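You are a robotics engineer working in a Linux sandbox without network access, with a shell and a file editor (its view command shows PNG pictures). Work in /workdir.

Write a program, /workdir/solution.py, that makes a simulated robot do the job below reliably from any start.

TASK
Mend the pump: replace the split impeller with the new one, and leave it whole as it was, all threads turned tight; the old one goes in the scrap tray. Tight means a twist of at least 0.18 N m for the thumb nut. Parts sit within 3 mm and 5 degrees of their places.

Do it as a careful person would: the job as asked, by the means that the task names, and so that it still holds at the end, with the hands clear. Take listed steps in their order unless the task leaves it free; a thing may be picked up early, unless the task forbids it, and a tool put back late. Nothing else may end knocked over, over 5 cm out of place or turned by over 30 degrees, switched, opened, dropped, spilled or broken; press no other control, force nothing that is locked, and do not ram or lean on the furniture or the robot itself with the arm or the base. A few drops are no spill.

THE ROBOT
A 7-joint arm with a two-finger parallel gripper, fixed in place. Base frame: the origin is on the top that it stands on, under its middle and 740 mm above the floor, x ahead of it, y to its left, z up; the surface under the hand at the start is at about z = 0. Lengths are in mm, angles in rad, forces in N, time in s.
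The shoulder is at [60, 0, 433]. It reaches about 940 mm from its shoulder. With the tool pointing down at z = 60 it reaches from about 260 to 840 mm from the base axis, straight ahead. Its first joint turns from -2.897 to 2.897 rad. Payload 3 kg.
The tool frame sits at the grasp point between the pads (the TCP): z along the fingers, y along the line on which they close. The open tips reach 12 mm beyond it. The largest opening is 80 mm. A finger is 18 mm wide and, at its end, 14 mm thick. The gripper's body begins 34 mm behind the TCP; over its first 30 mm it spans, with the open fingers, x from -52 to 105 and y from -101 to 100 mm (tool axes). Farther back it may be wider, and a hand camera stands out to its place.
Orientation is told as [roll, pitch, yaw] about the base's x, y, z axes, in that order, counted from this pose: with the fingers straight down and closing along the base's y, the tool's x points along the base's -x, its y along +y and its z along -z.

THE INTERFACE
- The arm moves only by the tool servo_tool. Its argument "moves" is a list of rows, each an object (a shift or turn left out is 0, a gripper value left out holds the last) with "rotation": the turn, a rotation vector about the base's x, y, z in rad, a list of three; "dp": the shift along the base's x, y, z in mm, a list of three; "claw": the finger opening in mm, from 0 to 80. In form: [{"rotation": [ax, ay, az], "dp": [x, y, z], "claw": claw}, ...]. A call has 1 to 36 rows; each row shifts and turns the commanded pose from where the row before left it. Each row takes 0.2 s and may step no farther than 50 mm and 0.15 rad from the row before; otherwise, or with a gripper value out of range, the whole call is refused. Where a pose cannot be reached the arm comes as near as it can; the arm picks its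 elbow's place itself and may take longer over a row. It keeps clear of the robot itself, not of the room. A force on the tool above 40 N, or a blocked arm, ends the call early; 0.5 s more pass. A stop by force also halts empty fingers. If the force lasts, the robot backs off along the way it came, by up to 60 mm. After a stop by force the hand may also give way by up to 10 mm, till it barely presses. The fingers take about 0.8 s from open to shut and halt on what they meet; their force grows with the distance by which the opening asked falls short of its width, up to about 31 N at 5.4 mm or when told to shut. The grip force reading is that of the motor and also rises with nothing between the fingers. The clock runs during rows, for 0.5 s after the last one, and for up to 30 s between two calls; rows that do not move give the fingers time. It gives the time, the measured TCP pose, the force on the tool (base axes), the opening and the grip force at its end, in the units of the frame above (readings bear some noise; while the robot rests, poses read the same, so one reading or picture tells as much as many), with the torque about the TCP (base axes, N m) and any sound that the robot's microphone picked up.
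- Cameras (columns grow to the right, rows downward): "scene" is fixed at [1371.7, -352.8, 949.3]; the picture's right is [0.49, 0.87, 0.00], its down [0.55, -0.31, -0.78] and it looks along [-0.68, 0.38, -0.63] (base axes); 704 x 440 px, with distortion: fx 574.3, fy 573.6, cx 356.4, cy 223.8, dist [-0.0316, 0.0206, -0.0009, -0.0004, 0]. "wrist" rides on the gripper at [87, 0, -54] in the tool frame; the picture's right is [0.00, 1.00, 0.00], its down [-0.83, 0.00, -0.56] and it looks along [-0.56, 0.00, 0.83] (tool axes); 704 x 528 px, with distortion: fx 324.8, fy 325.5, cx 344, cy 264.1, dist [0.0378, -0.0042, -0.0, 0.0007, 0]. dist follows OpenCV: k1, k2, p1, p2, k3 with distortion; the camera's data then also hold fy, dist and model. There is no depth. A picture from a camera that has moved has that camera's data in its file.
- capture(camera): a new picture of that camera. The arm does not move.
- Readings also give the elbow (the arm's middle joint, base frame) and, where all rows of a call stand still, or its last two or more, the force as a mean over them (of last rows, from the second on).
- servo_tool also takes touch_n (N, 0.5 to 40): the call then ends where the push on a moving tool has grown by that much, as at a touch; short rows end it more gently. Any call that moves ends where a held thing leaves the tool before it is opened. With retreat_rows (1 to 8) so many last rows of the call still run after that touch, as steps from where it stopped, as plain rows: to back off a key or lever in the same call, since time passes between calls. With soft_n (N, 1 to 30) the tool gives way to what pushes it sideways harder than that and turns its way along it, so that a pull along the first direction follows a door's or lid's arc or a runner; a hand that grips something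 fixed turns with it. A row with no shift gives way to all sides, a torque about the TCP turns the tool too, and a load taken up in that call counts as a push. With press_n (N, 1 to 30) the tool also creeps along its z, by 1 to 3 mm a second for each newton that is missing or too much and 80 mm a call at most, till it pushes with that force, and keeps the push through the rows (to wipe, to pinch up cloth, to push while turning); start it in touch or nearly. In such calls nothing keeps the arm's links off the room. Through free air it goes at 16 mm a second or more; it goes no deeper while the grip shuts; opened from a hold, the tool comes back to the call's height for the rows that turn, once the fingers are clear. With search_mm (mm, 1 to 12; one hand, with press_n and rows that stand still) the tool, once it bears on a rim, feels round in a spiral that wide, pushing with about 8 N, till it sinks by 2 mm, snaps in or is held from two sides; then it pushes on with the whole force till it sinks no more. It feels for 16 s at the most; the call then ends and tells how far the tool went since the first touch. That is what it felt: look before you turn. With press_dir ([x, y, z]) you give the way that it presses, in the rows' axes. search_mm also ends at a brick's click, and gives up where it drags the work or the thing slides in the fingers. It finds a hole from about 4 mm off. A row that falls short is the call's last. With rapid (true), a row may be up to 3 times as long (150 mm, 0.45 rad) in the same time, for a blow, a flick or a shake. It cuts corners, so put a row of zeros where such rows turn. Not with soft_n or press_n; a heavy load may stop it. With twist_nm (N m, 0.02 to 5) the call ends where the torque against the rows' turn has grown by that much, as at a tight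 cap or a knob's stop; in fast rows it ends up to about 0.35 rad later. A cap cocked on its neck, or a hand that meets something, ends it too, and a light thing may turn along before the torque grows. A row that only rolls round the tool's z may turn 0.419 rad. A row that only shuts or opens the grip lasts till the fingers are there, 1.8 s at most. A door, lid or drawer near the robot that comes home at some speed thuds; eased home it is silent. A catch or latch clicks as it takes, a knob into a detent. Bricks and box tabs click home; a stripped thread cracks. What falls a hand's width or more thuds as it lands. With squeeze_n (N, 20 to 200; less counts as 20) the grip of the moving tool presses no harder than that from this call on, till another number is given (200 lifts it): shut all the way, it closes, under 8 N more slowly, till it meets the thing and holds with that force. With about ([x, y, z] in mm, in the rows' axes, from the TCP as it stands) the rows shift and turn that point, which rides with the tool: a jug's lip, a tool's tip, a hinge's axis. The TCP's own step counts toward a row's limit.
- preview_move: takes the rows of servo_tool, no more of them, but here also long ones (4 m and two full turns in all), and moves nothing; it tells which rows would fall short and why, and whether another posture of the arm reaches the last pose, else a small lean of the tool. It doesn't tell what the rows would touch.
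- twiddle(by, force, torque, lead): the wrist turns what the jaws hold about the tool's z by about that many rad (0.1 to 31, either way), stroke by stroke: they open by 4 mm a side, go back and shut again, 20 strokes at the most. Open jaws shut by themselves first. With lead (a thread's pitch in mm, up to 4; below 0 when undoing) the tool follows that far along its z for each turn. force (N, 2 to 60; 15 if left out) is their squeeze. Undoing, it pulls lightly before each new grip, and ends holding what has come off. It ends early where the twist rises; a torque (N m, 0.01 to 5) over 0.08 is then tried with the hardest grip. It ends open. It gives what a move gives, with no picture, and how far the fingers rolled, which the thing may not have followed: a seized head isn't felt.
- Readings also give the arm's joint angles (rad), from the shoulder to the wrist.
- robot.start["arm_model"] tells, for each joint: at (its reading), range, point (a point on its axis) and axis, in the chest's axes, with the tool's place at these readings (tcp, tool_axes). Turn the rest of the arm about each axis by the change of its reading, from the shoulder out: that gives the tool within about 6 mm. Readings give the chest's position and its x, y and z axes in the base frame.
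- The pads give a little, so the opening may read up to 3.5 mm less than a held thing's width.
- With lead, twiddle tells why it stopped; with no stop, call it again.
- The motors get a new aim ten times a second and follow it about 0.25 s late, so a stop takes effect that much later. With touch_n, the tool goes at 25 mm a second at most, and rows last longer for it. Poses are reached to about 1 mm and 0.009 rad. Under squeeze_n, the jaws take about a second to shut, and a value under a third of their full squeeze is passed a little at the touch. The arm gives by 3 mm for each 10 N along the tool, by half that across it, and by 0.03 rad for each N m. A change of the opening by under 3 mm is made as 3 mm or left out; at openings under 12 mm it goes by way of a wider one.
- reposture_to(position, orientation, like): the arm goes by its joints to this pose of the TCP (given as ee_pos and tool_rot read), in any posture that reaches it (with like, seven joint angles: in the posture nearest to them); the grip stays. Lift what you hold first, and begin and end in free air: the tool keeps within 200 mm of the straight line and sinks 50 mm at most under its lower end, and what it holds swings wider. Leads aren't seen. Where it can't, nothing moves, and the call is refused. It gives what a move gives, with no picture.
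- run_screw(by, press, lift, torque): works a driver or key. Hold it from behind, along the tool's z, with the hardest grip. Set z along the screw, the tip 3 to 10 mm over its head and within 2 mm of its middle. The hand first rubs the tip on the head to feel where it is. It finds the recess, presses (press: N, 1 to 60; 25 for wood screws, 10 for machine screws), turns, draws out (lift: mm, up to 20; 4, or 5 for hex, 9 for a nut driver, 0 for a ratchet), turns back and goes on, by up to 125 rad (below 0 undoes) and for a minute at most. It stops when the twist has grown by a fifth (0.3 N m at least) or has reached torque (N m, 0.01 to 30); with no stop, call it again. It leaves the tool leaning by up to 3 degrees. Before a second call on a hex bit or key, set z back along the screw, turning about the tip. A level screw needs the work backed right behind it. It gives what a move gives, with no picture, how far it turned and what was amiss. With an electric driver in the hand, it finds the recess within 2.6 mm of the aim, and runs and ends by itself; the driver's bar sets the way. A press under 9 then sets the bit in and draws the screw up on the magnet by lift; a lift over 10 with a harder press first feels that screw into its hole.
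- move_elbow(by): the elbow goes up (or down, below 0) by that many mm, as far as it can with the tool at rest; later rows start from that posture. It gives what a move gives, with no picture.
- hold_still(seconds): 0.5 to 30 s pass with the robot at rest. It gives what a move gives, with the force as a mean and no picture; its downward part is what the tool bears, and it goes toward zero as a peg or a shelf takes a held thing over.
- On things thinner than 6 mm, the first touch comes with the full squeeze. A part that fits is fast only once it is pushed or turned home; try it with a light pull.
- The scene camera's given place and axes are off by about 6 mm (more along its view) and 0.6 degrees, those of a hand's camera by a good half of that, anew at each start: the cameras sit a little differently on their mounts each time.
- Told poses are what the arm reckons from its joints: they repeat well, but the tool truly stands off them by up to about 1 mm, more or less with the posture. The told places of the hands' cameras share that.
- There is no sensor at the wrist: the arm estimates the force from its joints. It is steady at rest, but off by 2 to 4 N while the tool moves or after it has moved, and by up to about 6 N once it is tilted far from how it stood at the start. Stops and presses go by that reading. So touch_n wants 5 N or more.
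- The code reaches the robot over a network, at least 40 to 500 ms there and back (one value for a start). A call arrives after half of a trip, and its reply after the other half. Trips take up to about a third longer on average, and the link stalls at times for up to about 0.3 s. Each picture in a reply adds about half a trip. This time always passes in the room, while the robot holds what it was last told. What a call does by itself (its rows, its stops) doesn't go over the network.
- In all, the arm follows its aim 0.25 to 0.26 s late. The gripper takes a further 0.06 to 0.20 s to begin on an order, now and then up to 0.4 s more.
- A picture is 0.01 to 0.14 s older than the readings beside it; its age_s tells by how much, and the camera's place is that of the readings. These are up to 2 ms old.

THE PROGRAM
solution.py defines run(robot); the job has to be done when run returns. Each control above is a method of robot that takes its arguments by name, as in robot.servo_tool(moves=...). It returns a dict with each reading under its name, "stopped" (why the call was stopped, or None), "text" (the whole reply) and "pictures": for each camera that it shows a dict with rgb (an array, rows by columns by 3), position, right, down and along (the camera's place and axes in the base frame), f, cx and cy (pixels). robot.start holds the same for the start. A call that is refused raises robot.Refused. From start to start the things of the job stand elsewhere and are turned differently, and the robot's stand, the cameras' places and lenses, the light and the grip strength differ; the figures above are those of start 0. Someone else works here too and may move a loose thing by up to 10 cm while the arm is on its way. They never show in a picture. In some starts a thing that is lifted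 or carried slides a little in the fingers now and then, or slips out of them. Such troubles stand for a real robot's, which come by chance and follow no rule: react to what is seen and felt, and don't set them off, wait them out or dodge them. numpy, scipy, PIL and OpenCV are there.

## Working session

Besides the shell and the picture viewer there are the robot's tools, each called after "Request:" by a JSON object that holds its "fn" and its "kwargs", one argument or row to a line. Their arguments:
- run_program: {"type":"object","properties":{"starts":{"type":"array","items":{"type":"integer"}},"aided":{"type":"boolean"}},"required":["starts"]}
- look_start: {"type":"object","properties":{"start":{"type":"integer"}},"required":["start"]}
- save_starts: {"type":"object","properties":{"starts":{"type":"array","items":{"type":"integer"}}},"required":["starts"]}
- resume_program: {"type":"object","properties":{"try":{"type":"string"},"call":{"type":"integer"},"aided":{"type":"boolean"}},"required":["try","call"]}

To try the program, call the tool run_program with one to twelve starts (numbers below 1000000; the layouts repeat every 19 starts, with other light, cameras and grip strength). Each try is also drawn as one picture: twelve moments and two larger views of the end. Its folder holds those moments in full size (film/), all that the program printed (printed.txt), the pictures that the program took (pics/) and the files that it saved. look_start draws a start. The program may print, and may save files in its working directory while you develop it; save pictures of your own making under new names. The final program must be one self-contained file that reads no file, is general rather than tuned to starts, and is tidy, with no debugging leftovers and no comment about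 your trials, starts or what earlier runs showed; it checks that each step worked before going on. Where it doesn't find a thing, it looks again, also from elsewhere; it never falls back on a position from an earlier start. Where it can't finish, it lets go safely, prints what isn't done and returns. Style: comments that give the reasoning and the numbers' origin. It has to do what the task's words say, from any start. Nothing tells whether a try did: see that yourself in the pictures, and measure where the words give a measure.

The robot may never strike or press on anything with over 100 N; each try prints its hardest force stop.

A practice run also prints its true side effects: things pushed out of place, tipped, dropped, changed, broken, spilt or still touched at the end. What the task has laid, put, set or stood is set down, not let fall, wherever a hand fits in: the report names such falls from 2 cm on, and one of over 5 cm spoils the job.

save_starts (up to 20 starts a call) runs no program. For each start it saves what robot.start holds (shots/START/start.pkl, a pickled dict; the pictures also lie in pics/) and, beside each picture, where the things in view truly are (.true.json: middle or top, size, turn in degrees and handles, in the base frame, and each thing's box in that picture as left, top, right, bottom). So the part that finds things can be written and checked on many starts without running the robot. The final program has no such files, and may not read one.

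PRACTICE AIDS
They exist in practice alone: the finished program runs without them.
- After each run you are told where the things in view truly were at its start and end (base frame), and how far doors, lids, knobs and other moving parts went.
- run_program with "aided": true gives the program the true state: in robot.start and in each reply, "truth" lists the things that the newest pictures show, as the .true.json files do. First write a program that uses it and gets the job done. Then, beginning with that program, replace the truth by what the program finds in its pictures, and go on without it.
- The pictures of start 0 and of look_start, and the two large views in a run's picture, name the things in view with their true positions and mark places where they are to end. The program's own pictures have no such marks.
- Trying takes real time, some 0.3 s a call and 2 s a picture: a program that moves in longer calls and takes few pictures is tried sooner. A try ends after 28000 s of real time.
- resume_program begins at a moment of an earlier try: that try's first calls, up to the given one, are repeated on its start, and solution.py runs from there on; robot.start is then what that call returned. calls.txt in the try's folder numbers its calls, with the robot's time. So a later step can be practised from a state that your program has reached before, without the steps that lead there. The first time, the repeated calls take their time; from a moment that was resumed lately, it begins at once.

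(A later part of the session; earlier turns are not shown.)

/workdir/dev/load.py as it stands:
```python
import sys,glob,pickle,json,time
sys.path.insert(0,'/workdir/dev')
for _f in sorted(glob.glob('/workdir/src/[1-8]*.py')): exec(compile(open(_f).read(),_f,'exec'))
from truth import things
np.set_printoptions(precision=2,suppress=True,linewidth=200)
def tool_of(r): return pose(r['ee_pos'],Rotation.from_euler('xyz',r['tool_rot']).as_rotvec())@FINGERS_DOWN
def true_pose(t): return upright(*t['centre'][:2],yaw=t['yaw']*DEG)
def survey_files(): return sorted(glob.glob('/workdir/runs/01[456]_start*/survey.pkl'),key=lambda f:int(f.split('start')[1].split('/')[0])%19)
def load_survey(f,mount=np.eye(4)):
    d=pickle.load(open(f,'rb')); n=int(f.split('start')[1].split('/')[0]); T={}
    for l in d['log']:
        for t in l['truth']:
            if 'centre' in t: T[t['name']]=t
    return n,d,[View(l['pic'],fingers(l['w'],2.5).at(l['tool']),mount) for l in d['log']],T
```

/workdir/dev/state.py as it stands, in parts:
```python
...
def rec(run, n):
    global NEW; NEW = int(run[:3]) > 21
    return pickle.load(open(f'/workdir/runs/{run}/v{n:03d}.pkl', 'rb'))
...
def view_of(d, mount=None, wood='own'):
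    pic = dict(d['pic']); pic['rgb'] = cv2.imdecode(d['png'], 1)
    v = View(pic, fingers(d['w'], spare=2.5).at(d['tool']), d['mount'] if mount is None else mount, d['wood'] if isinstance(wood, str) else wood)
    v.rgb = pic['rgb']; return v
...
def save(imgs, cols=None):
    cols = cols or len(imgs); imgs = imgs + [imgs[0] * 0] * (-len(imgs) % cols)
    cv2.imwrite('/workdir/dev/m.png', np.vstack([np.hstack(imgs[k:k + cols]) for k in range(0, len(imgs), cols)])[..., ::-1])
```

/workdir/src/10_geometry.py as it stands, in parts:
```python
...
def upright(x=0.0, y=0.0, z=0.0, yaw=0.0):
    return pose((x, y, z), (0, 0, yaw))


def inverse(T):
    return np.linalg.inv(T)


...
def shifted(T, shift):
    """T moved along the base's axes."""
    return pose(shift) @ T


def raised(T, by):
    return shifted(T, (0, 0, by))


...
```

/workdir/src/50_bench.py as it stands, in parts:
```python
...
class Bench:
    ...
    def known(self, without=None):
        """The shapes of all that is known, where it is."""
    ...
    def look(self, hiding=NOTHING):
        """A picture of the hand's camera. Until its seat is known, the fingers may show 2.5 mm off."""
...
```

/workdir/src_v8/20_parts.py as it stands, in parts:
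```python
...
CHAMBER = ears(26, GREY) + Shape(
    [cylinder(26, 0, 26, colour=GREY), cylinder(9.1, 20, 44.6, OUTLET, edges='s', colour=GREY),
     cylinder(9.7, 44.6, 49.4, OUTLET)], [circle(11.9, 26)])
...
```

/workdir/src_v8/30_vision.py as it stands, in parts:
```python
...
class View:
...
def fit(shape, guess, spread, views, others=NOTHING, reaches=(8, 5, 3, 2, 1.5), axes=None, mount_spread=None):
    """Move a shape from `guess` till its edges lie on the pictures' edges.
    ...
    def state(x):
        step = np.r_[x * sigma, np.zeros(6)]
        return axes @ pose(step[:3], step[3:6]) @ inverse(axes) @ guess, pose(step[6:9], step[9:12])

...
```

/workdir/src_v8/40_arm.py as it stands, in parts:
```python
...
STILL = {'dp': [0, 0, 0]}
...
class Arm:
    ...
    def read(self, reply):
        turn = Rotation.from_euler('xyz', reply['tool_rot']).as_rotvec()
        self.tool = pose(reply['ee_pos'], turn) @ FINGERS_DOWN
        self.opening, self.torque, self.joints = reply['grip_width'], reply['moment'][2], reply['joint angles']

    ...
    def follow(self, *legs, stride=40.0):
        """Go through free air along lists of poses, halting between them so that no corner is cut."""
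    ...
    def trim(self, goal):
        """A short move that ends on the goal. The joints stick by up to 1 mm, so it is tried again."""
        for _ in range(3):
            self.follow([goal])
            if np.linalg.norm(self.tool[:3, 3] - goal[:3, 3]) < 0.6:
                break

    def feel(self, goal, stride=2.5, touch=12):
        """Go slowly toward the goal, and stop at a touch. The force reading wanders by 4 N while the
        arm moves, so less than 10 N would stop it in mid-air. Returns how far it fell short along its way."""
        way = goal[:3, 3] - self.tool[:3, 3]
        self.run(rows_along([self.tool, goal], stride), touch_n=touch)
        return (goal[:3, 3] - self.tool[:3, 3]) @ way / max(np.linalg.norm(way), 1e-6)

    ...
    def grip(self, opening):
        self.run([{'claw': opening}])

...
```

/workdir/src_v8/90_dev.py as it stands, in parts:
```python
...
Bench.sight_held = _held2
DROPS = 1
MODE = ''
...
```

```bash
cd /workdir && r=034_start1004; L=$(grep -n "take_off(inlet cover)" runs/$r/log.txt | head -1 | cut -d: -f1); sed -n "$((L)),$((L+75))p" runs/$r/log.txt | cut -c1-170 | grep -v "^ *>.*  3 \[" | head -70; cat > dev/t238c.py <<'EOF'
exec(open('/workdir/dev/state.py').read())
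imgs=[]
for run,ns in (('034_start1004',(20,21,22)),('046_start228',(21,22,23))):
  for n in ns:
    d=rec(run,n); v=view_of(d); imgs.append(cv2.resize(v.rgb,None,fx=.7,fy=.7))
save(imgs,3)
EOF
python3 dev/t238c.py
```

```text
take_off(inlet cover) call 100 t 260.7
  pick(inlet cover, ()) call 100 t 260.7
    reach(inlet cover, .) call 100 t 260.7
      choose_grasp(inlet cover) -> [ 0.  0. 20.] yaw -105.0 tilt 180.0 w 26.5
      >101  1 [0. 0. 0.]  -> [384.7, 95.3, 74.3] [0.002, 0.0, 2.435] w 42.8 F [-0.6, 0.7, -0.1] Mz -0.08 q3 -0.003 q7 -2.143
      >102  17 [166.   -0.1  86.9]  -> [551.0, 95.6, 161.1] [0.002, 0.001, 1.309] w 42.8 F [-0.6, -0.1, 0.3] Mz -0.07 q3 -0.284 q7 -1.321
      LOOK 17 (call 103)
      ~fit 0.85 moved [ 0.1 -0.  -0.1] [ 0.  -0.   0.1]
      >106  8 [ -0.1  -0.1 -30.3] {'touch_n': 12} -> [551.0, 95.8, 115.3] [-0.002, -0.005, 1.309] w 42.8 F [0.9, -2.2, 0.6] Mz 0.04 q3 -0.195 q7 -1.377
      LOOK 18 (call 107)
      ~fit 0.74 moved [-0.  -0.1 -0.1] [ 0.  -0.   0.1]
    >110  1 [0. 0. 0.]  -> [551.2, 95.4, 115.8] [0.002, 0.004, 1.311] w 24.7 F [0.8, -0.9, -0.2] Mz -0.04 q3 -0.208 q7 -1.365
    >111  7 [ 0.   0.  24.5] {'touch_n': 16} -> [551.4, 95.2, 140.6] [0.002, 0.004, 1.309] w 24.7 F [0.5, 0.0, -0.9] Mz -0.02 q3 -0.243 q7 -1.339
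  park(inlet cover) call 111 t 278.3
    choose_goal(.) -> [455. -45.   0.] yaw -20.0 tilt 0.0
    carry(inlet cover, [455. -45.   0.] yaw -20.0 tilt 0.0, 70) call 111 t 278.3
      >112  19 [ -95.9 -140.   -50.8]  -> [455.5, -44.7, 89.1] [-0.002, 0.0, 0.965] w 24.7 F [0.9, 0.8, -0.7] Mz -0.09 q3 -0.082 q7 -1.548
      LOOK 19 (call 113)
      ~fit 0.59 moved [ 0.3 -0.2  0.3] [-0.2  0.2  0.1]
      ~fit 0.36 moved [ 0.6 -0.2  0.5] [ 1.6 -1.1 -0.3]
      ~fit 0.28 moved [ 0.9  1.4 -0.6] [ 1.9 -1.3  1.2]
      ~fit 0.33 moved [ 0.3  0.7 -2.1] [-3.1  2.1 -0.1]
      ~fit 0.26 moved [ 1.4  0.5 -1.5] [-0.9  0.6 -2.5]
      ~fit 0.53 moved [1.8 2.6 0.8] [ 5.7 -3.9  1.1]
      ~fit 0.53 moved [-0.1 -1.   0.9] [-4.7  3.3 -0.8]
      ~fit 0.27 moved [ 3.5  4.7 -3.7] [ 4.9 -3.4 -0. ]
      ~fit 0.29 moved [-1.  -1.7  0.1] [-2.7  1.9 -0.7]
      ~fit 0.39 moved [0.6 0.3 1.5] [-0.8  0.6 -0.5]
      ~fit 0.49 moved [ 0.3 -0.2  2.3] [ 0.5 -0.4  0.8]
      ~fit 0.37 moved [0.3 0.  1.2] [-1.8  1.3 -0.4]
      ~fit 0.41 moved [ 0.2 -0.   1.9] [-0.8  0.5  0.2]
    match(inlet cover) -> [455.4 -45.1  69.5] yaw -19.5 tilt 0.3
    ~fit 0.59 moved [ 0. -0. -0.] [-0.  -0.  -0.1]
    IN HAND [ 0.3 -0.1 19.6] change [-0.1 -0.4 -0.3] [ 0.   0.  -0.1]
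    is_clear(.) -> False
    choose_goal(.) -> [650. -45.   0.] yaw 0.0 tilt 0.0
    carry(inlet cover, [650. -45.   0.] yaw 0.0 tilt 0.0, 70) call 113 t 283.4
      >114  18 [194.6   0.1   0.5]  -> [649.4, -45.1, 89.8] [0.0, 0.002, 1.305] w 24.7 F [0.0, 0.6, -0.7] Mz 0.16 q3 -0.215 q7 -1.609
      LOOK 20 (call 115)
      ~fit 0.67 moved [ 0.1  0.2 -0.3] [-0.4  0.1  0.2]
    match(inlet cover) -> [649.5 -45.2  69.9] yaw 0.1 tilt 0.3
    ~fit 0.61 moved [ 0.  -0.1  0.1] [-0.  -0.  -0.2]
    IN HAND [ 0.  -0.2 19.8] change [-0.3 -0.1  0.2] [0. 0. 0.]
    is_clear(.) -> True
    set_down(inlet cover, .) call 115 t 288.9
      choose_goal(.) -> [650. -45.   0.] yaw 0.0 tilt 0.0
      >116  7 [  0.5   0.2 -56. ]  -> [649.9, -45.2, 34.1] [0.004, 0.003, 1.303] w 24.7 F [-0.3, -0.4, -0.6] Mz 0.08 q3 -0.183 q7 -1.637
      >117  7 [ -0.    0.3 -15.8] {'touch_n': 12} -> [651.0, -44.8, 20.0] [0.002, 0.004, 1.314] w 24.7 F [0.0, -0.4, 4.6] Mz -0.06 q3 -0.169 q7 -1.644
      let_go(inlet cover) call 117 t 293.7
        >118  2 [0. 0. 1.]  -> [650.2, -44.7, 19.1] [0.004, 0.01, 1.314] w 43.6 F [-0.3, 0.1, 2.2] Mz -0.08 q3 -0.176 q7 -1.637
        >119  4 [ 0.  0. 45.]  -> [649.8, -45.1, 63.8] [0.005, 0.01, 1.314] w 43.7 F [0.8, -0.4, -0.5] Mz 0.03 q3 -0.204 q7 -1.62
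        LOOK 21 (call 120)
        ~fit 0.75 moved [ 2.2 -0.7 -0. ] [ 0.  -0.   0.4]
      match(inlet cover) -> [652.2 -45.7  -0. ] yaw 0.4 tilt 0.0
take_off(pump chamber) call 120 t 296.5
  pick(pump chamber, ()) call 120 t 296.5
    reach(pump chamber, .) call 120 t 296.5
      choose_grasp(pump chamber) -> [ 0.  0. 22.] yaw -135.0 tilt 180.0 w 52
      >121  1 [0. 0. 0.]  -> [649.8, -45.1, 63.7] [0.005, 0.01, 1.314] w 68.6 F [0.8, -0.3, -0.5] Mz 0.05 q3 -0.204 q7 -1.62
      >122  12 [-99.  140.2  73.3]  -> [550.8, 94.8, 136.8] [-0.002, -0.004, 0.785] w 68.6 F [0.8, -0.7, 0.8] Mz 0.0 q3 -0.33 q7 -0.915
      LOOK 22 (call 123)
      ~fit 0.42 moved [ 0.1 -0.1 -0. ] [ 0. -0. -0.]
      >127  8 [ -0.    0.6 -29.9] {'touch_n': 12} -> [550.8, 95.1, 92.3] [0.0, 0.0, 0.785] w 68.6 F [0.3, 0.7, 0.9] Mz 0.02 q3 -0.241 q7 -0.96
      LOOK 23 (call 128)
      ~fit 0.38 moved [ 0.3  0.2 -0.3] [ 0.  -0.  -0.1]
    >130  1 [0. 0. 0.]  -> [550.8, 94.8, 92.1] [0.0, 0.0, 0.792] w 34.1 F [0.6, 0.0, -0.5] Mz 0.05 q3 -0.258 q7 -0.993
    !! TROUBLE the pump chamber is not between the fingers
back_off(pump chamber) call 130 t 311.2
```

View /workdir/dev/m.png

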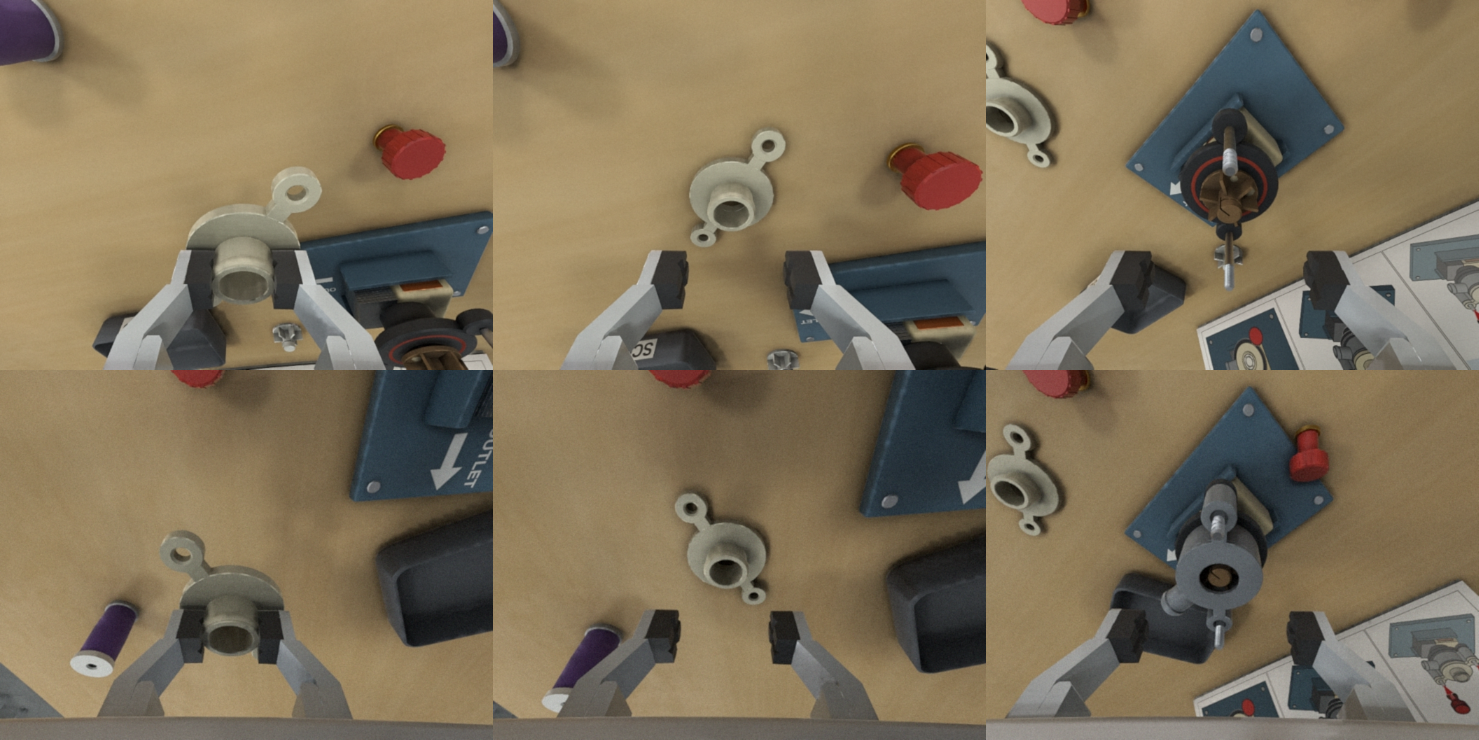

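```bash
cd /workdir && sed -i 's/^DROPS = 1/DROPS = 0/' src/90_dev.py && cat > dev/x1.txt <<'EOF'
def show(tag, job=job, robot=robot, arm=arm):
    job.look()
    r = robot.hold_still(seconds=0.5)
    print(tag, arm.tool[:3,3].round(1), r['contact_force'], [(t['name'][:5], t['centre'], t.get('foot_top_z'), t.get('tilt')) for t in _S['truth'] if t['name'] in ('pump chamber','inlet cover') and 'centre' in t])
show('start')
for k in range(4):
    arm.feel(raised(arm.tool, 1.5), stride=2); show('up')
arm.feel(raised(arm.tool, 15), stride=4); show('up21')
T = arm.tool
for d in (2, 4, 6, 8):
    print(arm.feel(shifted(T, (d, 0, 0)), stride=2)); show('side')
EOF
python3 dev/mkresume.py 047_start238 18 "$(cat dev/x1.txt)"
```

```text
LOOK 18 (call 107) 868674
```

Request:
{"fn": "resume_program", "kwargs": {
  "try": "047_start238",
  "call": 109,
  "aided": true
}}

```text
start 238: the program ran to its end; ended at 296 s after 29 calls; force stops 0; side effects: drain cover is still touched; picture: runs/048_start238/film.png
truly, at the start (base frame, mm): new impeller middle [513.0, 268.0, 11.0], turned -40.0 degrees; pump chamber middle [507.0, 145.0, 83.0], turned 0.0 degrees; inlet cover middle [500.0, 145.0, 106.0], turned 0.0 degrees; thumb nut middle [528.0, 173.0, 118.0], turned 0.0 degrees; thumb nut middle [472.0, 117.0, 118.0], turned 0.0 degrees; scrap tray top [770.0, 21.0, 4.0], turned 162.0 degrees; green cotton reel middle [320.0, -185.0, 28.0], turned -3.0 degrees; purple cotton reel middle [680.0, -105.0, 28.0], turned -1.0 degrees
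truly, at the end (base frame, mm): new impeller middle [513.0, 268.0, 11.0], turned -40.0 degrees; pump chamber middle [508.0, 145.0, 104.0], turned 0.0 degrees; inlet cover middle [501.0, 145.0, 127.0], turned 0.0 degrees; thumb nut middle [501.0, 5.0, 16.0], turned -155.0 degrees; thumb nut middle [405.0, 5.0, 16.0], turned -175.0 degrees; split impeller middle [500.0, 145.0, 84.0], turned 0.0 degrees; scrap tray top [770.0, 21.0, 4.0], turned 162.0 degrees; pump leaflet middle [502.0, 430.0, 133.0], turned -3.0 degrees; scrap tray middle [770.0, 21.0, 15.0], turned 162.0 degrees; purple cotton reel middle [680.0, -105.0, 28.0], turned -1.0 degrees; green cotton reel middle [320.0, -185.0, 28.0], turned -3.0 degrees
start [500.4 144.3 116.3] [0.7, -0.4, 4.0] [('pump ', [507.0, 145.0, 83.0], [70.0, 96.0], 0), ('inlet', [500.0, 145.0, 106.0], [96.0, 117.0], 0)]
up [499.7 144.6 116.8] [0.3, 0.0, 0.5] [('pump ', [507.0, 145.0, 84.0], [70.0, 97.0], 0), ('inlet', [500.0, 145.0, 107.0], [96.0, 118.0], 0)]
up [499.7 144.4 118.7] [0.3, 0.1, 0.0] [('pump ', [507.0, 145.0, 86.0], [72.0, 99.0], 0), ('inlet', [500.0, 145.0, 109.0], [98.0, 120.0], 0)]
up [499.8 144.2 120. ] [0.7, 0.0, -0.4] [('pump ', [507.0, 145.0, 87.0], [74.0, 100.0], 0), ('inlet', [500.0, 145.0, 110.0], [99.0, 121.0], 0)]
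up [499.9 144.2 121.6] [0.9, -0.7, -0.9] [('pump ', [507.0, 145.0, 88.0], [75.0, 101.0], 0), ('inlet', [500.0, 145.0, 112.0], [101.0, 122.0], 0)]
up21 [500.  144.5 136.6] [1.9, 0.3, -1.0] [('pump ', [507.0, 145.0, 103.0], [90.0, 117.0], 0), ('inlet', [500.0, 145.0, 127.0], [116.0, 138.0], 0)]
1.1000000000000227
side [500.9 144.5 136.5] [-1.5, -0.1, -1.2] [('pump ', [508.0, 145.0, 103.0], [90.0, 116.0], 0), ('inlet', [501.0, 145.0, 127.0], [116.0, 137.0], 0)]
2.8082167083544562
side [501.2 144.4 136.3] [-9.8, -1.9, 0.8] [('pump ', [508.0, 145.0, 103.0], [89.0, 117.0], 1), ('inlet', [501.0, 145.0, 126.0], [115.0, 138.0], 1)]
4.999578633930457
side [501.  144.3 136.5] [0.7, 1.1, -1.7] [('pump ', [508.0, 145.0, 103.0], [90.0, 117.0], 1), ('inlet', [501.0, 145.0, 127.0], [116.0, 138.0], 1)]
7.102091693439241
side [500.9 144.3 136.6] [0.5, 1.2, -1.5] [('pump ', [508.0, 145.0, 103.0], [90.0, 116.0], 0), ('inlet', [501.0, 145.0, 127.0], [116.0, 137.0], 0)]
```

```bash
cd /workdir && cat > dev/x0.txt <<'EOF'
def show(tag, job=job, robot=robot, arm=arm):
    job.look()
    r = robot.hold_still(seconds=0.5)
    print(tag, arm.tool[:3,3].round(1), r['tool_rot'], r['contact_force'], r['moment'], [(t['name'][:5], t['centre'], t.get('foot_top_z'), t['yaw'], t.get('tilt')) for t in _S['truth'] if t['name'] in ('pump chamber','inlet cover') and 'centre' in t])
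T0 = arm.tool
EOF
cat > dev/x1.txt <<'EOF'
arm.feel(raised(T0, 8), stride=4); show('up8')
arm.feel(raised(T0, -1.5)); show('down')
arm.run([{'dp': [0, 0, 1.0]}, {'claw': 43}]); show('open')
arm.trim(T0); arm.grip(0); arm.feel(raised(T0, 8), stride=4); show('up8 again')
arm.feel(raised(T0, 21.5), stride=4); show('up21')
T = arm.tool
for a in (0.05, 0.1, 0.15, -0.05, -0.1, -0.15, 0):
    arm.follow([T @ upright(yaw=a)]); show('twist %s' % a)
EOF
python3 dev/mkresume.py 047_start238 18 "$(cat dev/x0.txt dev/x1.txt)"
```

```text
LOOK 18 (call 107) 868880
```

Request:
{"fn": "resume_program", "kwargs": {
  "try": "047_start238",
  "call": 109,
  "aided": true
}}

```text
start 238: the program ran to its end; ended at 308 s after 38 calls; force stops 0; side effects: drain cover is still touched; picture: runs/049_start238/film.png
truly, at the start (base frame, mm): new impeller middle [513.0, 268.0, 11.0], turned -40.0 degrees; pump chamber middle [507.0, 145.0, 83.0], turned 0.0 degrees; inlet cover middle [500.0, 145.0, 106.0], turned 0.0 degrees; thumb nut middle [528.0, 173.0, 118.0], turned 0.0 degrees; thumb nut middle [472.0, 117.0, 118.0], turned 0.0 degrees; scrap tray top [770.0, 21.0, 4.0], turned 162.0 degrees; green cotton reel middle [320.0, -185.0, 28.0], turned -3.0 degrees; purple cotton reel middle [680.0, -105.0, 28.0], turned -1.0 degrees
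truly, at the end (base frame, mm): new impeller middle [513.0, 268.0, 11.0], turned -40.0 degrees; pump chamber middle [507.0, 145.0, 83.0], turned 0.0 degrees; inlet cover middle [500.0, 145.0, 128.0], turned 0.0 degrees; thumb nut middle [501.0, 5.0, 16.0], turned -155.0 degrees; thumb nut middle [405.0, 5.0, 16.0], turned -175.0 degrees; split impeller middle [500.0, 145.0, 84.0], turned 0.0 degrees; scrap tray top [770.0, 21.0, 4.0], turned 162.0 degrees; pump leaflet middle [502.0, 430.0, 133.0], turned -3.0 degrees; scrap tray middle [770.0, 21.0, 15.0], turned 162.0 degrees; purple cotton reel middle [680.0, -105.0, 28.0], turned -1.0 degrees; green cotton reel middle [320.0, -185.0, 28.0], turned -3.0 degrees
up8 [500.  144.8 123.7] [-0.004, -0.004, 1.304] [0.4, 0.1, 0.0] [0.13, -0.15, -0.15] [('pump ', [507.0, 146.0, 91.0], [77.0, 104.0], 0.0, 0), ('inlet', [500.0, 146.0, 114.0], [103.0, 125.0], 0.0, 0)]
down [500.9 144.3 116.1] [-0.004, -0.004, 1.304] [1.4, 0.1, 2.9] [0.18, -0.07, -0.11] [('pump ', [508.0, 145.0, 83.0], [70.0, 96.0], 0.0, 0), ('inlet', [501.0, 145.0, 106.0], [96.0, 117.0], 0.0, 0)]
open [500.7 144.3 115.9] [-0.004, -0.004, 1.304] [0.9, 0.2, 0.5] [0.1, -0.03, -0.12] [('pump ', [507.0, 145.0, 83.0], [70.0, 96.0], 0.0, 0), ('inlet', [501.0, 145.0, 107.0], [96.0, 117.0], 0.0, 0)]
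up8 again [500.1 144.2 124.8] [-0.004, -0.004, 1.304] [1.4, 0.6, 0.0] [-0.07, 0.15, -0.04] [('pump ', [507.0, 145.0, 83.0], [70.0, 96.0], 0.0, 0), ('inlet', [500.0, 145.0, 115.0], [105.0, 126.0], 0.0, 0)]
up21 [500.1 144.4 138.2] [-0.004, -0.004, 1.304] [-0.1, 0.3, -0.3] [-0.01, -0.01, 0.01] [('pump ', [507.0, 145.0, 83.0], [70.0, 96.0], 0.0, 0), ('inlet', [500.0, 145.0, 129.0], [118.0, 139.0], 0.0, 0)]
twist 0.05 [500.2 144.3 138.1] [-0.004, -0.004, 1.26] [0.1, 1.0, 0.1] [-0.07, 0.0, -0.01] [('pump ', [507.0, 145.0, 83.0], [70.0, 96.0], 0.0, 0), ('inlet', [500.0, 145.0, 128.0], [118.0, 139.0], -2.0, 0)]
twist 0.1 [500.2 144.3 138.1] [-0.004, -0.003, 1.204] [0.4, 0.9, 0.2] [-0.05, 0.03, 0.06] [('pump ', [507.0, 145.0, 83.0], [70.0, 96.0], 0.0, 0), ('inlet', [500.0, 145.0, 128.0], [118.0, 139.0], -6.0, 0)]
twist 0.15 [500.2 144.3 138. ] [-0.004, -0.003, 1.153] [0.2, 0.8, 0.2] [-0.07, -0.06, 0.05] [('pump ', [507.0, 145.0, 83.0], [70.0, 96.0], 0.0, 0), ('inlet', [500.0, 145.0, 128.0], [118.0, 139.0], -9.0, 0)]
twist -0.05 [500.1 144.4 138.2] [-0.003, -0.004, 1.353] [2.0, 0.9, 0.5] [0.02, 0.22, -0.02] [('pump ', [507.0, 145.0, 83.0], [70.0, 96.0], 0.0, 0), ('inlet', [500.0, 145.0, 128.0], [118.0, 139.0], 3.0, 0)]
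twist -0.1 [500.  144.4 138. ] [-0.004, -0.004, 1.403] [2.2, 0.5, 0.4] [0.04, 0.32, 0.09] [('pump ', [507.0, 145.0, 83.0], [70.0, 96.0], 0.0, 0), ('inlet', [500.0, 145.0, 128.0], [118.0, 139.0], 6.0, 0)]
twist -0.15 [500.1 144.4 138.8] [-0.004, -0.002, 1.455] [-0.1, 0.5, 0.3] [0.09, 0.03, 0.11] [('pump ', [507.0, 145.0, 83.0], [70.0, 96.0], 0.0, 0), ('inlet', [500.0, 145.0, 129.0], [119.0, 140.0], 9.0, 0)]
twist 0 [500.3 144.5 137.7] [-0.007, -0.008, 1.307] [1.5, 0.3, 0.9] [-0.02, 0.07, 0.06] [('pump ', [507.0, 145.0, 83.0], [70.0, 96.0], 0.0, 0), ('inlet', [500.0, 145.0, 128.0], [117.0, 139.0], 0.0, 0)]
```

```bash
cd /workdir && cat > dev/x1.txt <<'EOF'
job.width = 26.5
job.held, job.in_hand = job.cover, inverse(arm.tool) @ job.cover.pose
rng = np.random.default_rng(1)
for k in range(36):
    push = [0, 0, 2, 4][k % 4] if k else 0
    if push: arm.run([{'dp': [0, 0, -push]}, STILL])
    z0 = T0[2, 3]
    arm.feel(raised(T0, 12), stride=4, touch=16)
    view = job.look(); lift = arm.tool[2, 3] - z0
    s = []
    for up in (0, lift): s.append(round(float(fit(CHAMBER, raised(job.chamber.pose, up), (0.7, 0.7, 0.7, 0.003, 0.003, 0.01), [view], job.known(job.chamber), (4, 3, 2, 1.5))[1]), 2))
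    z = [t['centre'][2] for t in _S['truth'] if t['name'] == 'pump chamber']
    print(k, 'push', push, 'z', z, s, 'STUCK' if z and z[0] > 86 else '')
    arm.feel(raised(T0, -1.5))
    arm.run([{'dp': [0, 0, 1.0]}, {'claw': 43}])
    arm.follow([shifted(T0, rng.normal(0, 0.4, 3))]); arm.grip(0)
EOF
python3 dev/mkresume.py 047_start238 18 "$(cat dev/x0.txt dev/x1.txt)"
```

```text
LOOK 18 (call 107) 869329
```

Request:
{"fn": "resume_program", "kwargs": {
  "try": "047_start238",
  "call": 109,
  "aided": true
}}

```text
start 238: the program ran to its end; ended at 551 s after 234 calls; force stops 0; side effects: drain cover is still touched; picture: runs/050_start238/film.png
truly, at the start (base frame, mm): new impeller middle [513.0, 268.0, 11.0], turned -40.0 degrees; pump chamber middle [507.0, 145.0, 83.0], turned 0.0 degrees; inlet cover middle [500.0, 145.0, 106.0], turned 0.0 degrees; thumb nut middle [528.0, 173.0, 118.0], turned 0.0 degrees; thumb nut middle [472.0, 117.0, 118.0], turned 0.0 degrees; scrap tray top [770.0, 21.0, 4.0], turned 162.0 degrees; green cotton reel middle [320.0, -185.0, 28.0], turned -3.0 degrees; purple cotton reel middle [680.0, -105.0, 28.0], turned -1.0 degrees
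truly, at the end (base frame, mm): new impeller middle [513.0, 268.0, 11.0], turned -40.0 degrees; pump chamber middle [507.0, 145.0, 83.0], turned -1.0 degrees; inlet cover middle [501.0, 145.0, 106.0], turned 0.0 degrees; thumb nut middle [501.0, 5.0, 16.0], turned -155.0 degrees; thumb nut middle [405.0, 5.0, 16.0], turned -175.0 degrees; scrap tray top [770.0, 21.0, 4.0], turned 162.0 degrees; pump leaflet middle [502.0, 430.0, 133.0], turned -3.0 degrees; scrap tray middle [770.0, 21.0, 15.0], turned 162.0 degrees; purple cotton reel middle [680.0, -105.0, 28.0], turned -1.0 degrees; green cotton reel middle [320.0, -185.0, 28.0], turned -3.0 degrees
0 push 0 z [94.0] [0.3, 0.89] STUCK
1 push 0 z [83.0] [0.71, 0.33] 
2 push 2 z [83.0] [0.72, 0.42] 
3 push 4 z [91.0] [0.38, 0.89] STUCK
4 push 0 z [83.0] [0.81, 0.41] 
5 push 0 z [83.0] [0.74, 0.33] 
6 push 2 z [83.0] [0.72, 0.32] 
7 push 4 z [83.0] [0.77, 0.44] 
8 push 0 z [83.0] [0.77, 0.42] 
9 push 0 z [83.0] [0.72, 0.25] 
10 push 2 z [83.0] [0.74, 0.31] 
11 push 4 z [83.0] [0.78, 0.35] 
12 push 0 z [83.0] [0.71, 0.4] 
13 push 0 z [83.0] [0.71, 0.34] 
14 push 2 z [83.0] [0.79, 0.33] 
15 push 4 z [83.0] [0.81, 0.44] 
16 push 0 z [83.0] [0.78, 0.24] 
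17 push 0 z [83.0] [0.72, 0.23] 
18 push 2 z [83.0] [0.73, 0.29] 
19 push 4 z [83.0] [0.82, 0.3] 
20 push 0 z [83.0] [0.77, 0.27] 
21 push 0 z [83.0] [0.75, 0.37] 
22 push 2 z [93.0] [0.33, 0.84] STUCK
23 push 4 z [92.0] [0.32, 0.84] STUCK
24 push 0 z [83.0] [0.71, 0.41] 
25 push 0 z [83.0] [0.72, 0.37] 
26 push 2 z [94.0] [0.31, 0.89] STUCK
27 push 4 z [91.0] [0.35, 0.89] STUCK
28 push 0 z [83.0] [0.75, 0.22] 
29 push 0 z [83.0] [0.73, 0.3] 
30 push 2 z [92.0] [0.33, 0.85] STUCK
31 push 4 z [92.0] [0.31, 0.9] STUCK
32 push 0 z [83.0] [0.73, 0.42] 
33 push 0 z [83.0] [0.73, 0.35] 
34 push 2 z [83.0] [0.74, 0.33] 
35 push 4 z [83.0] [0.77, 0.4]
```

```bash
cd /workdir && L=$(grep -n "put_on(pump chamber)" runs/047_start246/log.txt | head -1 | cut -d: -f1); sed -n "$((L)),\$p" runs/047_start246/log.txt | grep -v "~fit" | grep -v "LOOK" | grep -v "  >[0-9]*  18 " | grep -v preview | cut -c1-190 | head -64; grep -c preview runs/047_start246/log.txt;  grep preview runs/047_start246/log.txt | cut -c1-130 | sort | uniq -c | sort -rn | head -5
```

```text
put_on(pump chamber) call 178 t 439.6
  pick(pump chamber, ([451.2 145.2  69.8] yaw 0.2 tilt 0.0)) call 178 t 439.6
    reach(pump chamber, .) call 178 t 439.6
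      choose_grasp(pump chamber) -> None
      nudge(pump chamber) call 178 t 439.6
        >179  1 [0. 0. 0.]  -> [451.0, 140.7, 145.7] [0.007, 0.002, -2.599] w 0.0 F [-0.3, -0.3, -1.6] Mz -0.17 q3 0.237 q5 -0.363 q7 -3.068
        >180  34 [   2.7 -188.1  -34.1]  -> [453.9, -46.2, 112.0] [0.0, 0.003, -0.002] w 0.0 F [-1.8, -0.6, 0.6] Mz -0.04 q3 -0.264 q5 0.738 q7 -0.667
        >181  12 [ -0.2  -1.2 -45.4] {'touch_n': 12} -> [453.9, -47.8, 66.1] [-0.002, 0.003, -0.002] w 0.0 F [0.5, 0.1, 1.1] Mz 0.06 q3 -0.082 q5 0.887 q7 -0.813
        >182  26 [-32.2 -55.    0.5] {'touch_n': 12} -> [423.2, -102.5, 66.5] [-0.002, 0.003, -0.002] w 0.0 F [-0.1, 0.8, -0.9] Mz -0.11 q3 0.003 q5 0.897 q7 -0.986
        >183  12 [ 0.1  0.1 45. ] {'touch_n': 20} -> [422.8, -102.3, 110.3] [-0.002, -0.005, 0.004] w 0.0 F [-0.6, -0.1, -1.4] Mz -0.26 q3 -0.18 q5 0.789 q7 -0.878
        search(pump chamber) call 183 t 490.4
          >184  20 [-2.8 52.3 69.7]  -> [420.2, -50.3, 180.1] [0.0, 0.002, -1.691] w 0.0 F [1.1, -0.9, 0.0] Mz -0.14 q3 -0.948 q5 0.496 q7 1.201
          SPOT pump chamber views 4 fallen True -> True [406.3 -57.   26. ] yaw -116.5 tilt 89.7 cpu 18.6 | T [415.0, -67.0, 30.0] yaw -116.0 tilt 90
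          match(thumb nut) -> None
          SPOT thumb nut views 4 fallen False -> False  cpu 0.2 | T [390.0, -105.0, 12.0] yaw 145.0 tilt 78 | T [550.0, 0.0, 16.0] yaw -121.0 tilt 0
          SPOT thumb nut views 4 fallen True -> False  cpu 8.2 | T [390.0, -105.0, 12.0] yaw 145.0 tilt 78 | T [550.0, 0.0, 16.0] yaw -121.0 tilt 0
          match(thumb nut) -> [551.1   0.7  -0.3] yaw -120.0 tilt 0.0
      choose_grasp(pump chamber) -> None
      nudge(pump chamber) call 191 t 508.4
        >192  1 [0. 0. 0.]  -> [420.4, -49.3, 180.8] [0.004, 0.0, 2.959] w 0.0 F [-0.8, 0.4, 0.5] Mz -0.12 q3 -0.232 q5 0.065 q7 -3.138
        >193  29 [  5.   -1.6 -69. ]  -> [424.6, -51.6, 111.7] [-0.002, 0.264, 0.265] w 0.0 F [-0.9, -1.6, -0.2] Mz -0.23 q3 -0.466 q5 0.276 q7 -0.538
        >194  12 [-10.5  -2.3 -43.4] {'touch_n': 12} -> [414.2, -54.9, 68.0] [-0.002, 0.264, 0.265] w 0.0 F [-0.7, -0.7, 3.2] Mz -0.16 q3 -0.339 q5 0.367 q7 -0.606
        >195  26 [-11.2 -62.    0.3] {'touch_n': 12} -> [403.2, -116.9, 67.9] [-0.002, 0.258, 0.26] w 0.0 F [-1.8, -0.3, 0.1] Mz -0.04 q3 -0.365 q5 0.337 q7 -0.728
        >196  12 [11.1  3.  43.5] {'touch_n': 20} -> [414.3, -112.8, 111.3] [-0.002, 0.258, 0.26] w 0.0 F [-2.7, 1.0, -1.8] Mz -0.2 q3 -0.489 q5 0.243 q7 -0.653
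        search(pump chamber) call 196 t 557.6
          >197  24 [-9.3 57.8 68.7]  -> [405.9, -55.7, 179.7] [0.004, 0.0, -1.714] w 0.0 F [1.4, -1.9, -1.5] Mz -0.21 q3 -0.927 q5 0.367 q7 1.295
          SPOT pump chamber views 4 fallen True -> True [ 397.1 -111.2   26. ] yaw -112.1 tilt 90.1 cpu 18.4 | T [406.0, -120.0, 30.0] yaw -112.0 tilt 90
          match(thumb nut) -> None
          SPOT thumb nut views 4 fallen False -> False  cpu 0.2 | T [384.0, -159.0, 12.0] yaw 146.0 tilt 79 | T [550.0, 0.0, 16.0] yaw -121.0 tilt 0
          SPOT thumb nut views 4 fallen True -> False  cpu 2.8 | T [384.0, -159.0, 12.0] yaw 146.0 tilt 79 | T [550.0, 0.0, 16.0] yaw -121.0 tilt 0
          match(thumb nut) -> [551.2   0.7  -0.4] yaw -120.0 tilt 0.0
      choose_grasp(pump chamber) -> None
      nudge(pump chamber) call 204 t 576.5
        >205  1 [0. 0. 0.]  -> [405.1, -55.1, 180.5] [-0.002, 0.0, 2.944] w 0.0 F [-0.1, -2.3, 1.2] Mz -0.21 q3 -0.319 q5 0.08 q7 -3.159
        >206  25 [  9.3 -45.9 -68.6]  -> [414.6, -102.2, 111.8] [0.0, 0.262, 0.784] w 0.0 F [-1.8, 0.3, -0.4] Mz -0.08 q3 -0.527 q5 0.021 q7 -0.916
        >207  12 [ -8.4  -7.1 -43.4] {'touch_n': 12} -> [405.8, -109.2, 68.5] [0.001, 0.262, 0.784] w 0.0 F [-1.8, -2.3, 2.5] Mz -0.07 q3 -0.4 q5 0.066 q7 -0.948
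        >208  14 [ -5.5 -33.5  -0.1] {'touch_n': 12} -> [400.7, -142.4, 68.7] [0.001, 0.262, 0.784] w 0.0 F [-0.6, -0.8, 1.7] Mz -0.02 q3 -0.412 q5 0.04 q7 -1.009
        >209  12 [ 8.3  8.2 43.5] {'touch_n': 20} -> [409.2, -134.6, 111.8] [0.0, 0.26, 0.784] w 0.0 F [-2.6, 0.7, -2.1] Mz -0.1 q3 -0.532 q5 -0.014 q7 -0.97
        search(pump chamber) call 209 t 622.4
          >210  27 [-14.2  24.6 168.2]  -> [395.6, -110.7, 279.4] [0.005, 0.003, 2.785] w 0.0 F [0.2, -1.9, 0.6] Mz -0.05 q3 -1.201 q5 -0.895 q7 -2.468
          SPOT pump chamber views 4 fallen True -> True [ 392.4 -129.6   26. ] yaw -118.2 tilt 90.1 cpu 22.8 | T [401.0, -140.0, 30.0] yaw -118.0 tilt 90
          match(thumb nut) -> None
          SPOT thumb nut views 4 fallen False -> False  cpu 0.2 | T [374.0, -176.0, 12.0] yaw 140.0 tilt 79 | T [550.0, 0.0, 16.0] yaw -121.0 tilt 0
          SPOT thumb nut views 4 fallen True -> False  cpu 9.4 | T [374.0, -176.0, 12.0] yaw 140.0 tilt 79 | T [550.0, 0.0, 16.0] yaw -121.0 tilt 0
          match(thumb nut) -> [550.3   0.4  -0.3] yaw -120.0 tilt 0.0
      choose_grasp(pump chamber) -> None
      nudge(pump chamber) call 217 t 642.0
        !! TROUBLE there is no room to take the pump chamber
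back_off(pump chamber) call 217 t 642.0
  >218  1 [-0.  0.  1.] {'touch_n': 20} -> [395.0, -109.7, 281.0] [0.002, -0.003, -1.873] w 0.0 F [-1.1, -2.3, 0.5] Mz -0.24 q3 -0.349 q5 -0.204 q7 1.702
search(pump chamber) call 218 t 672.9
  >219  7 [-5.  -5.3 -1. ]  -> [390.3, -115.1, 279.8] [-0.005, 0.002, -1.881] w 0.0 F [0.8, -0.7, 0.1] Mz -0.1 q3 -0.361 q5 -0.202 q7 1.689
  SPOT pump chamber views 4 fallen True -> True [ 392.5 -129.7   26. ] yaw -118.2 tilt 90.0 cpu 25.4 | T [401.0, -140.0, 30.0] yaw -118.0 tilt 90
  match(thumb nut) -> None
  SPOT thumb nut views 4 fallen False -> False  cpu 0.2 | T [374.0, -176.0, 12.0] yaw 140.0 tilt 79 | T [550.0, 0.0, 16.0] yaw -121.0 tilt 0
  SPOT thumb nut views 4 fallen True -> False  cpu 10.1 | T [374.0, -176.0, 12.0] yaw 140.0 tilt 79 | T [550.0, 0.0, 16.0] yaw -121.0 tilt 0
  match(thumb nut) -> [550.4   0.6  -0.3] yaw -120.0 tilt 0.0
>227  26 [ 1.1 -0.1 99.9]  -> [391.4, -115.3, 380.3] [0.0, -0.002, 0.449] w 0.0 F [-0.3, -0.7, -0.9] Mz -0.11 q3 -0.536 q5 -0.368 q7 -0.49
>228 reposture_to 0 [0. 0. 0.] {'position': [np.float64(390.00000000000006), np.float64(-114.99999999999999), np.float64(380.0)], 'orientation': [0, 0, np.float64(0.4496756186849886)], 'like
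put_on(pump chamber) call 228 t 726.0
  pick(pump chamber, ([451.2 145.2  69.8] yaw 0.2 tilt 0.0)) call 228 t 726.0
    reach(pump chamber, .) call 228 t 726.0
      choose_grasp(pump chamber) -> None
      nudge(pump chamber) call 228 t 726.0
0
```

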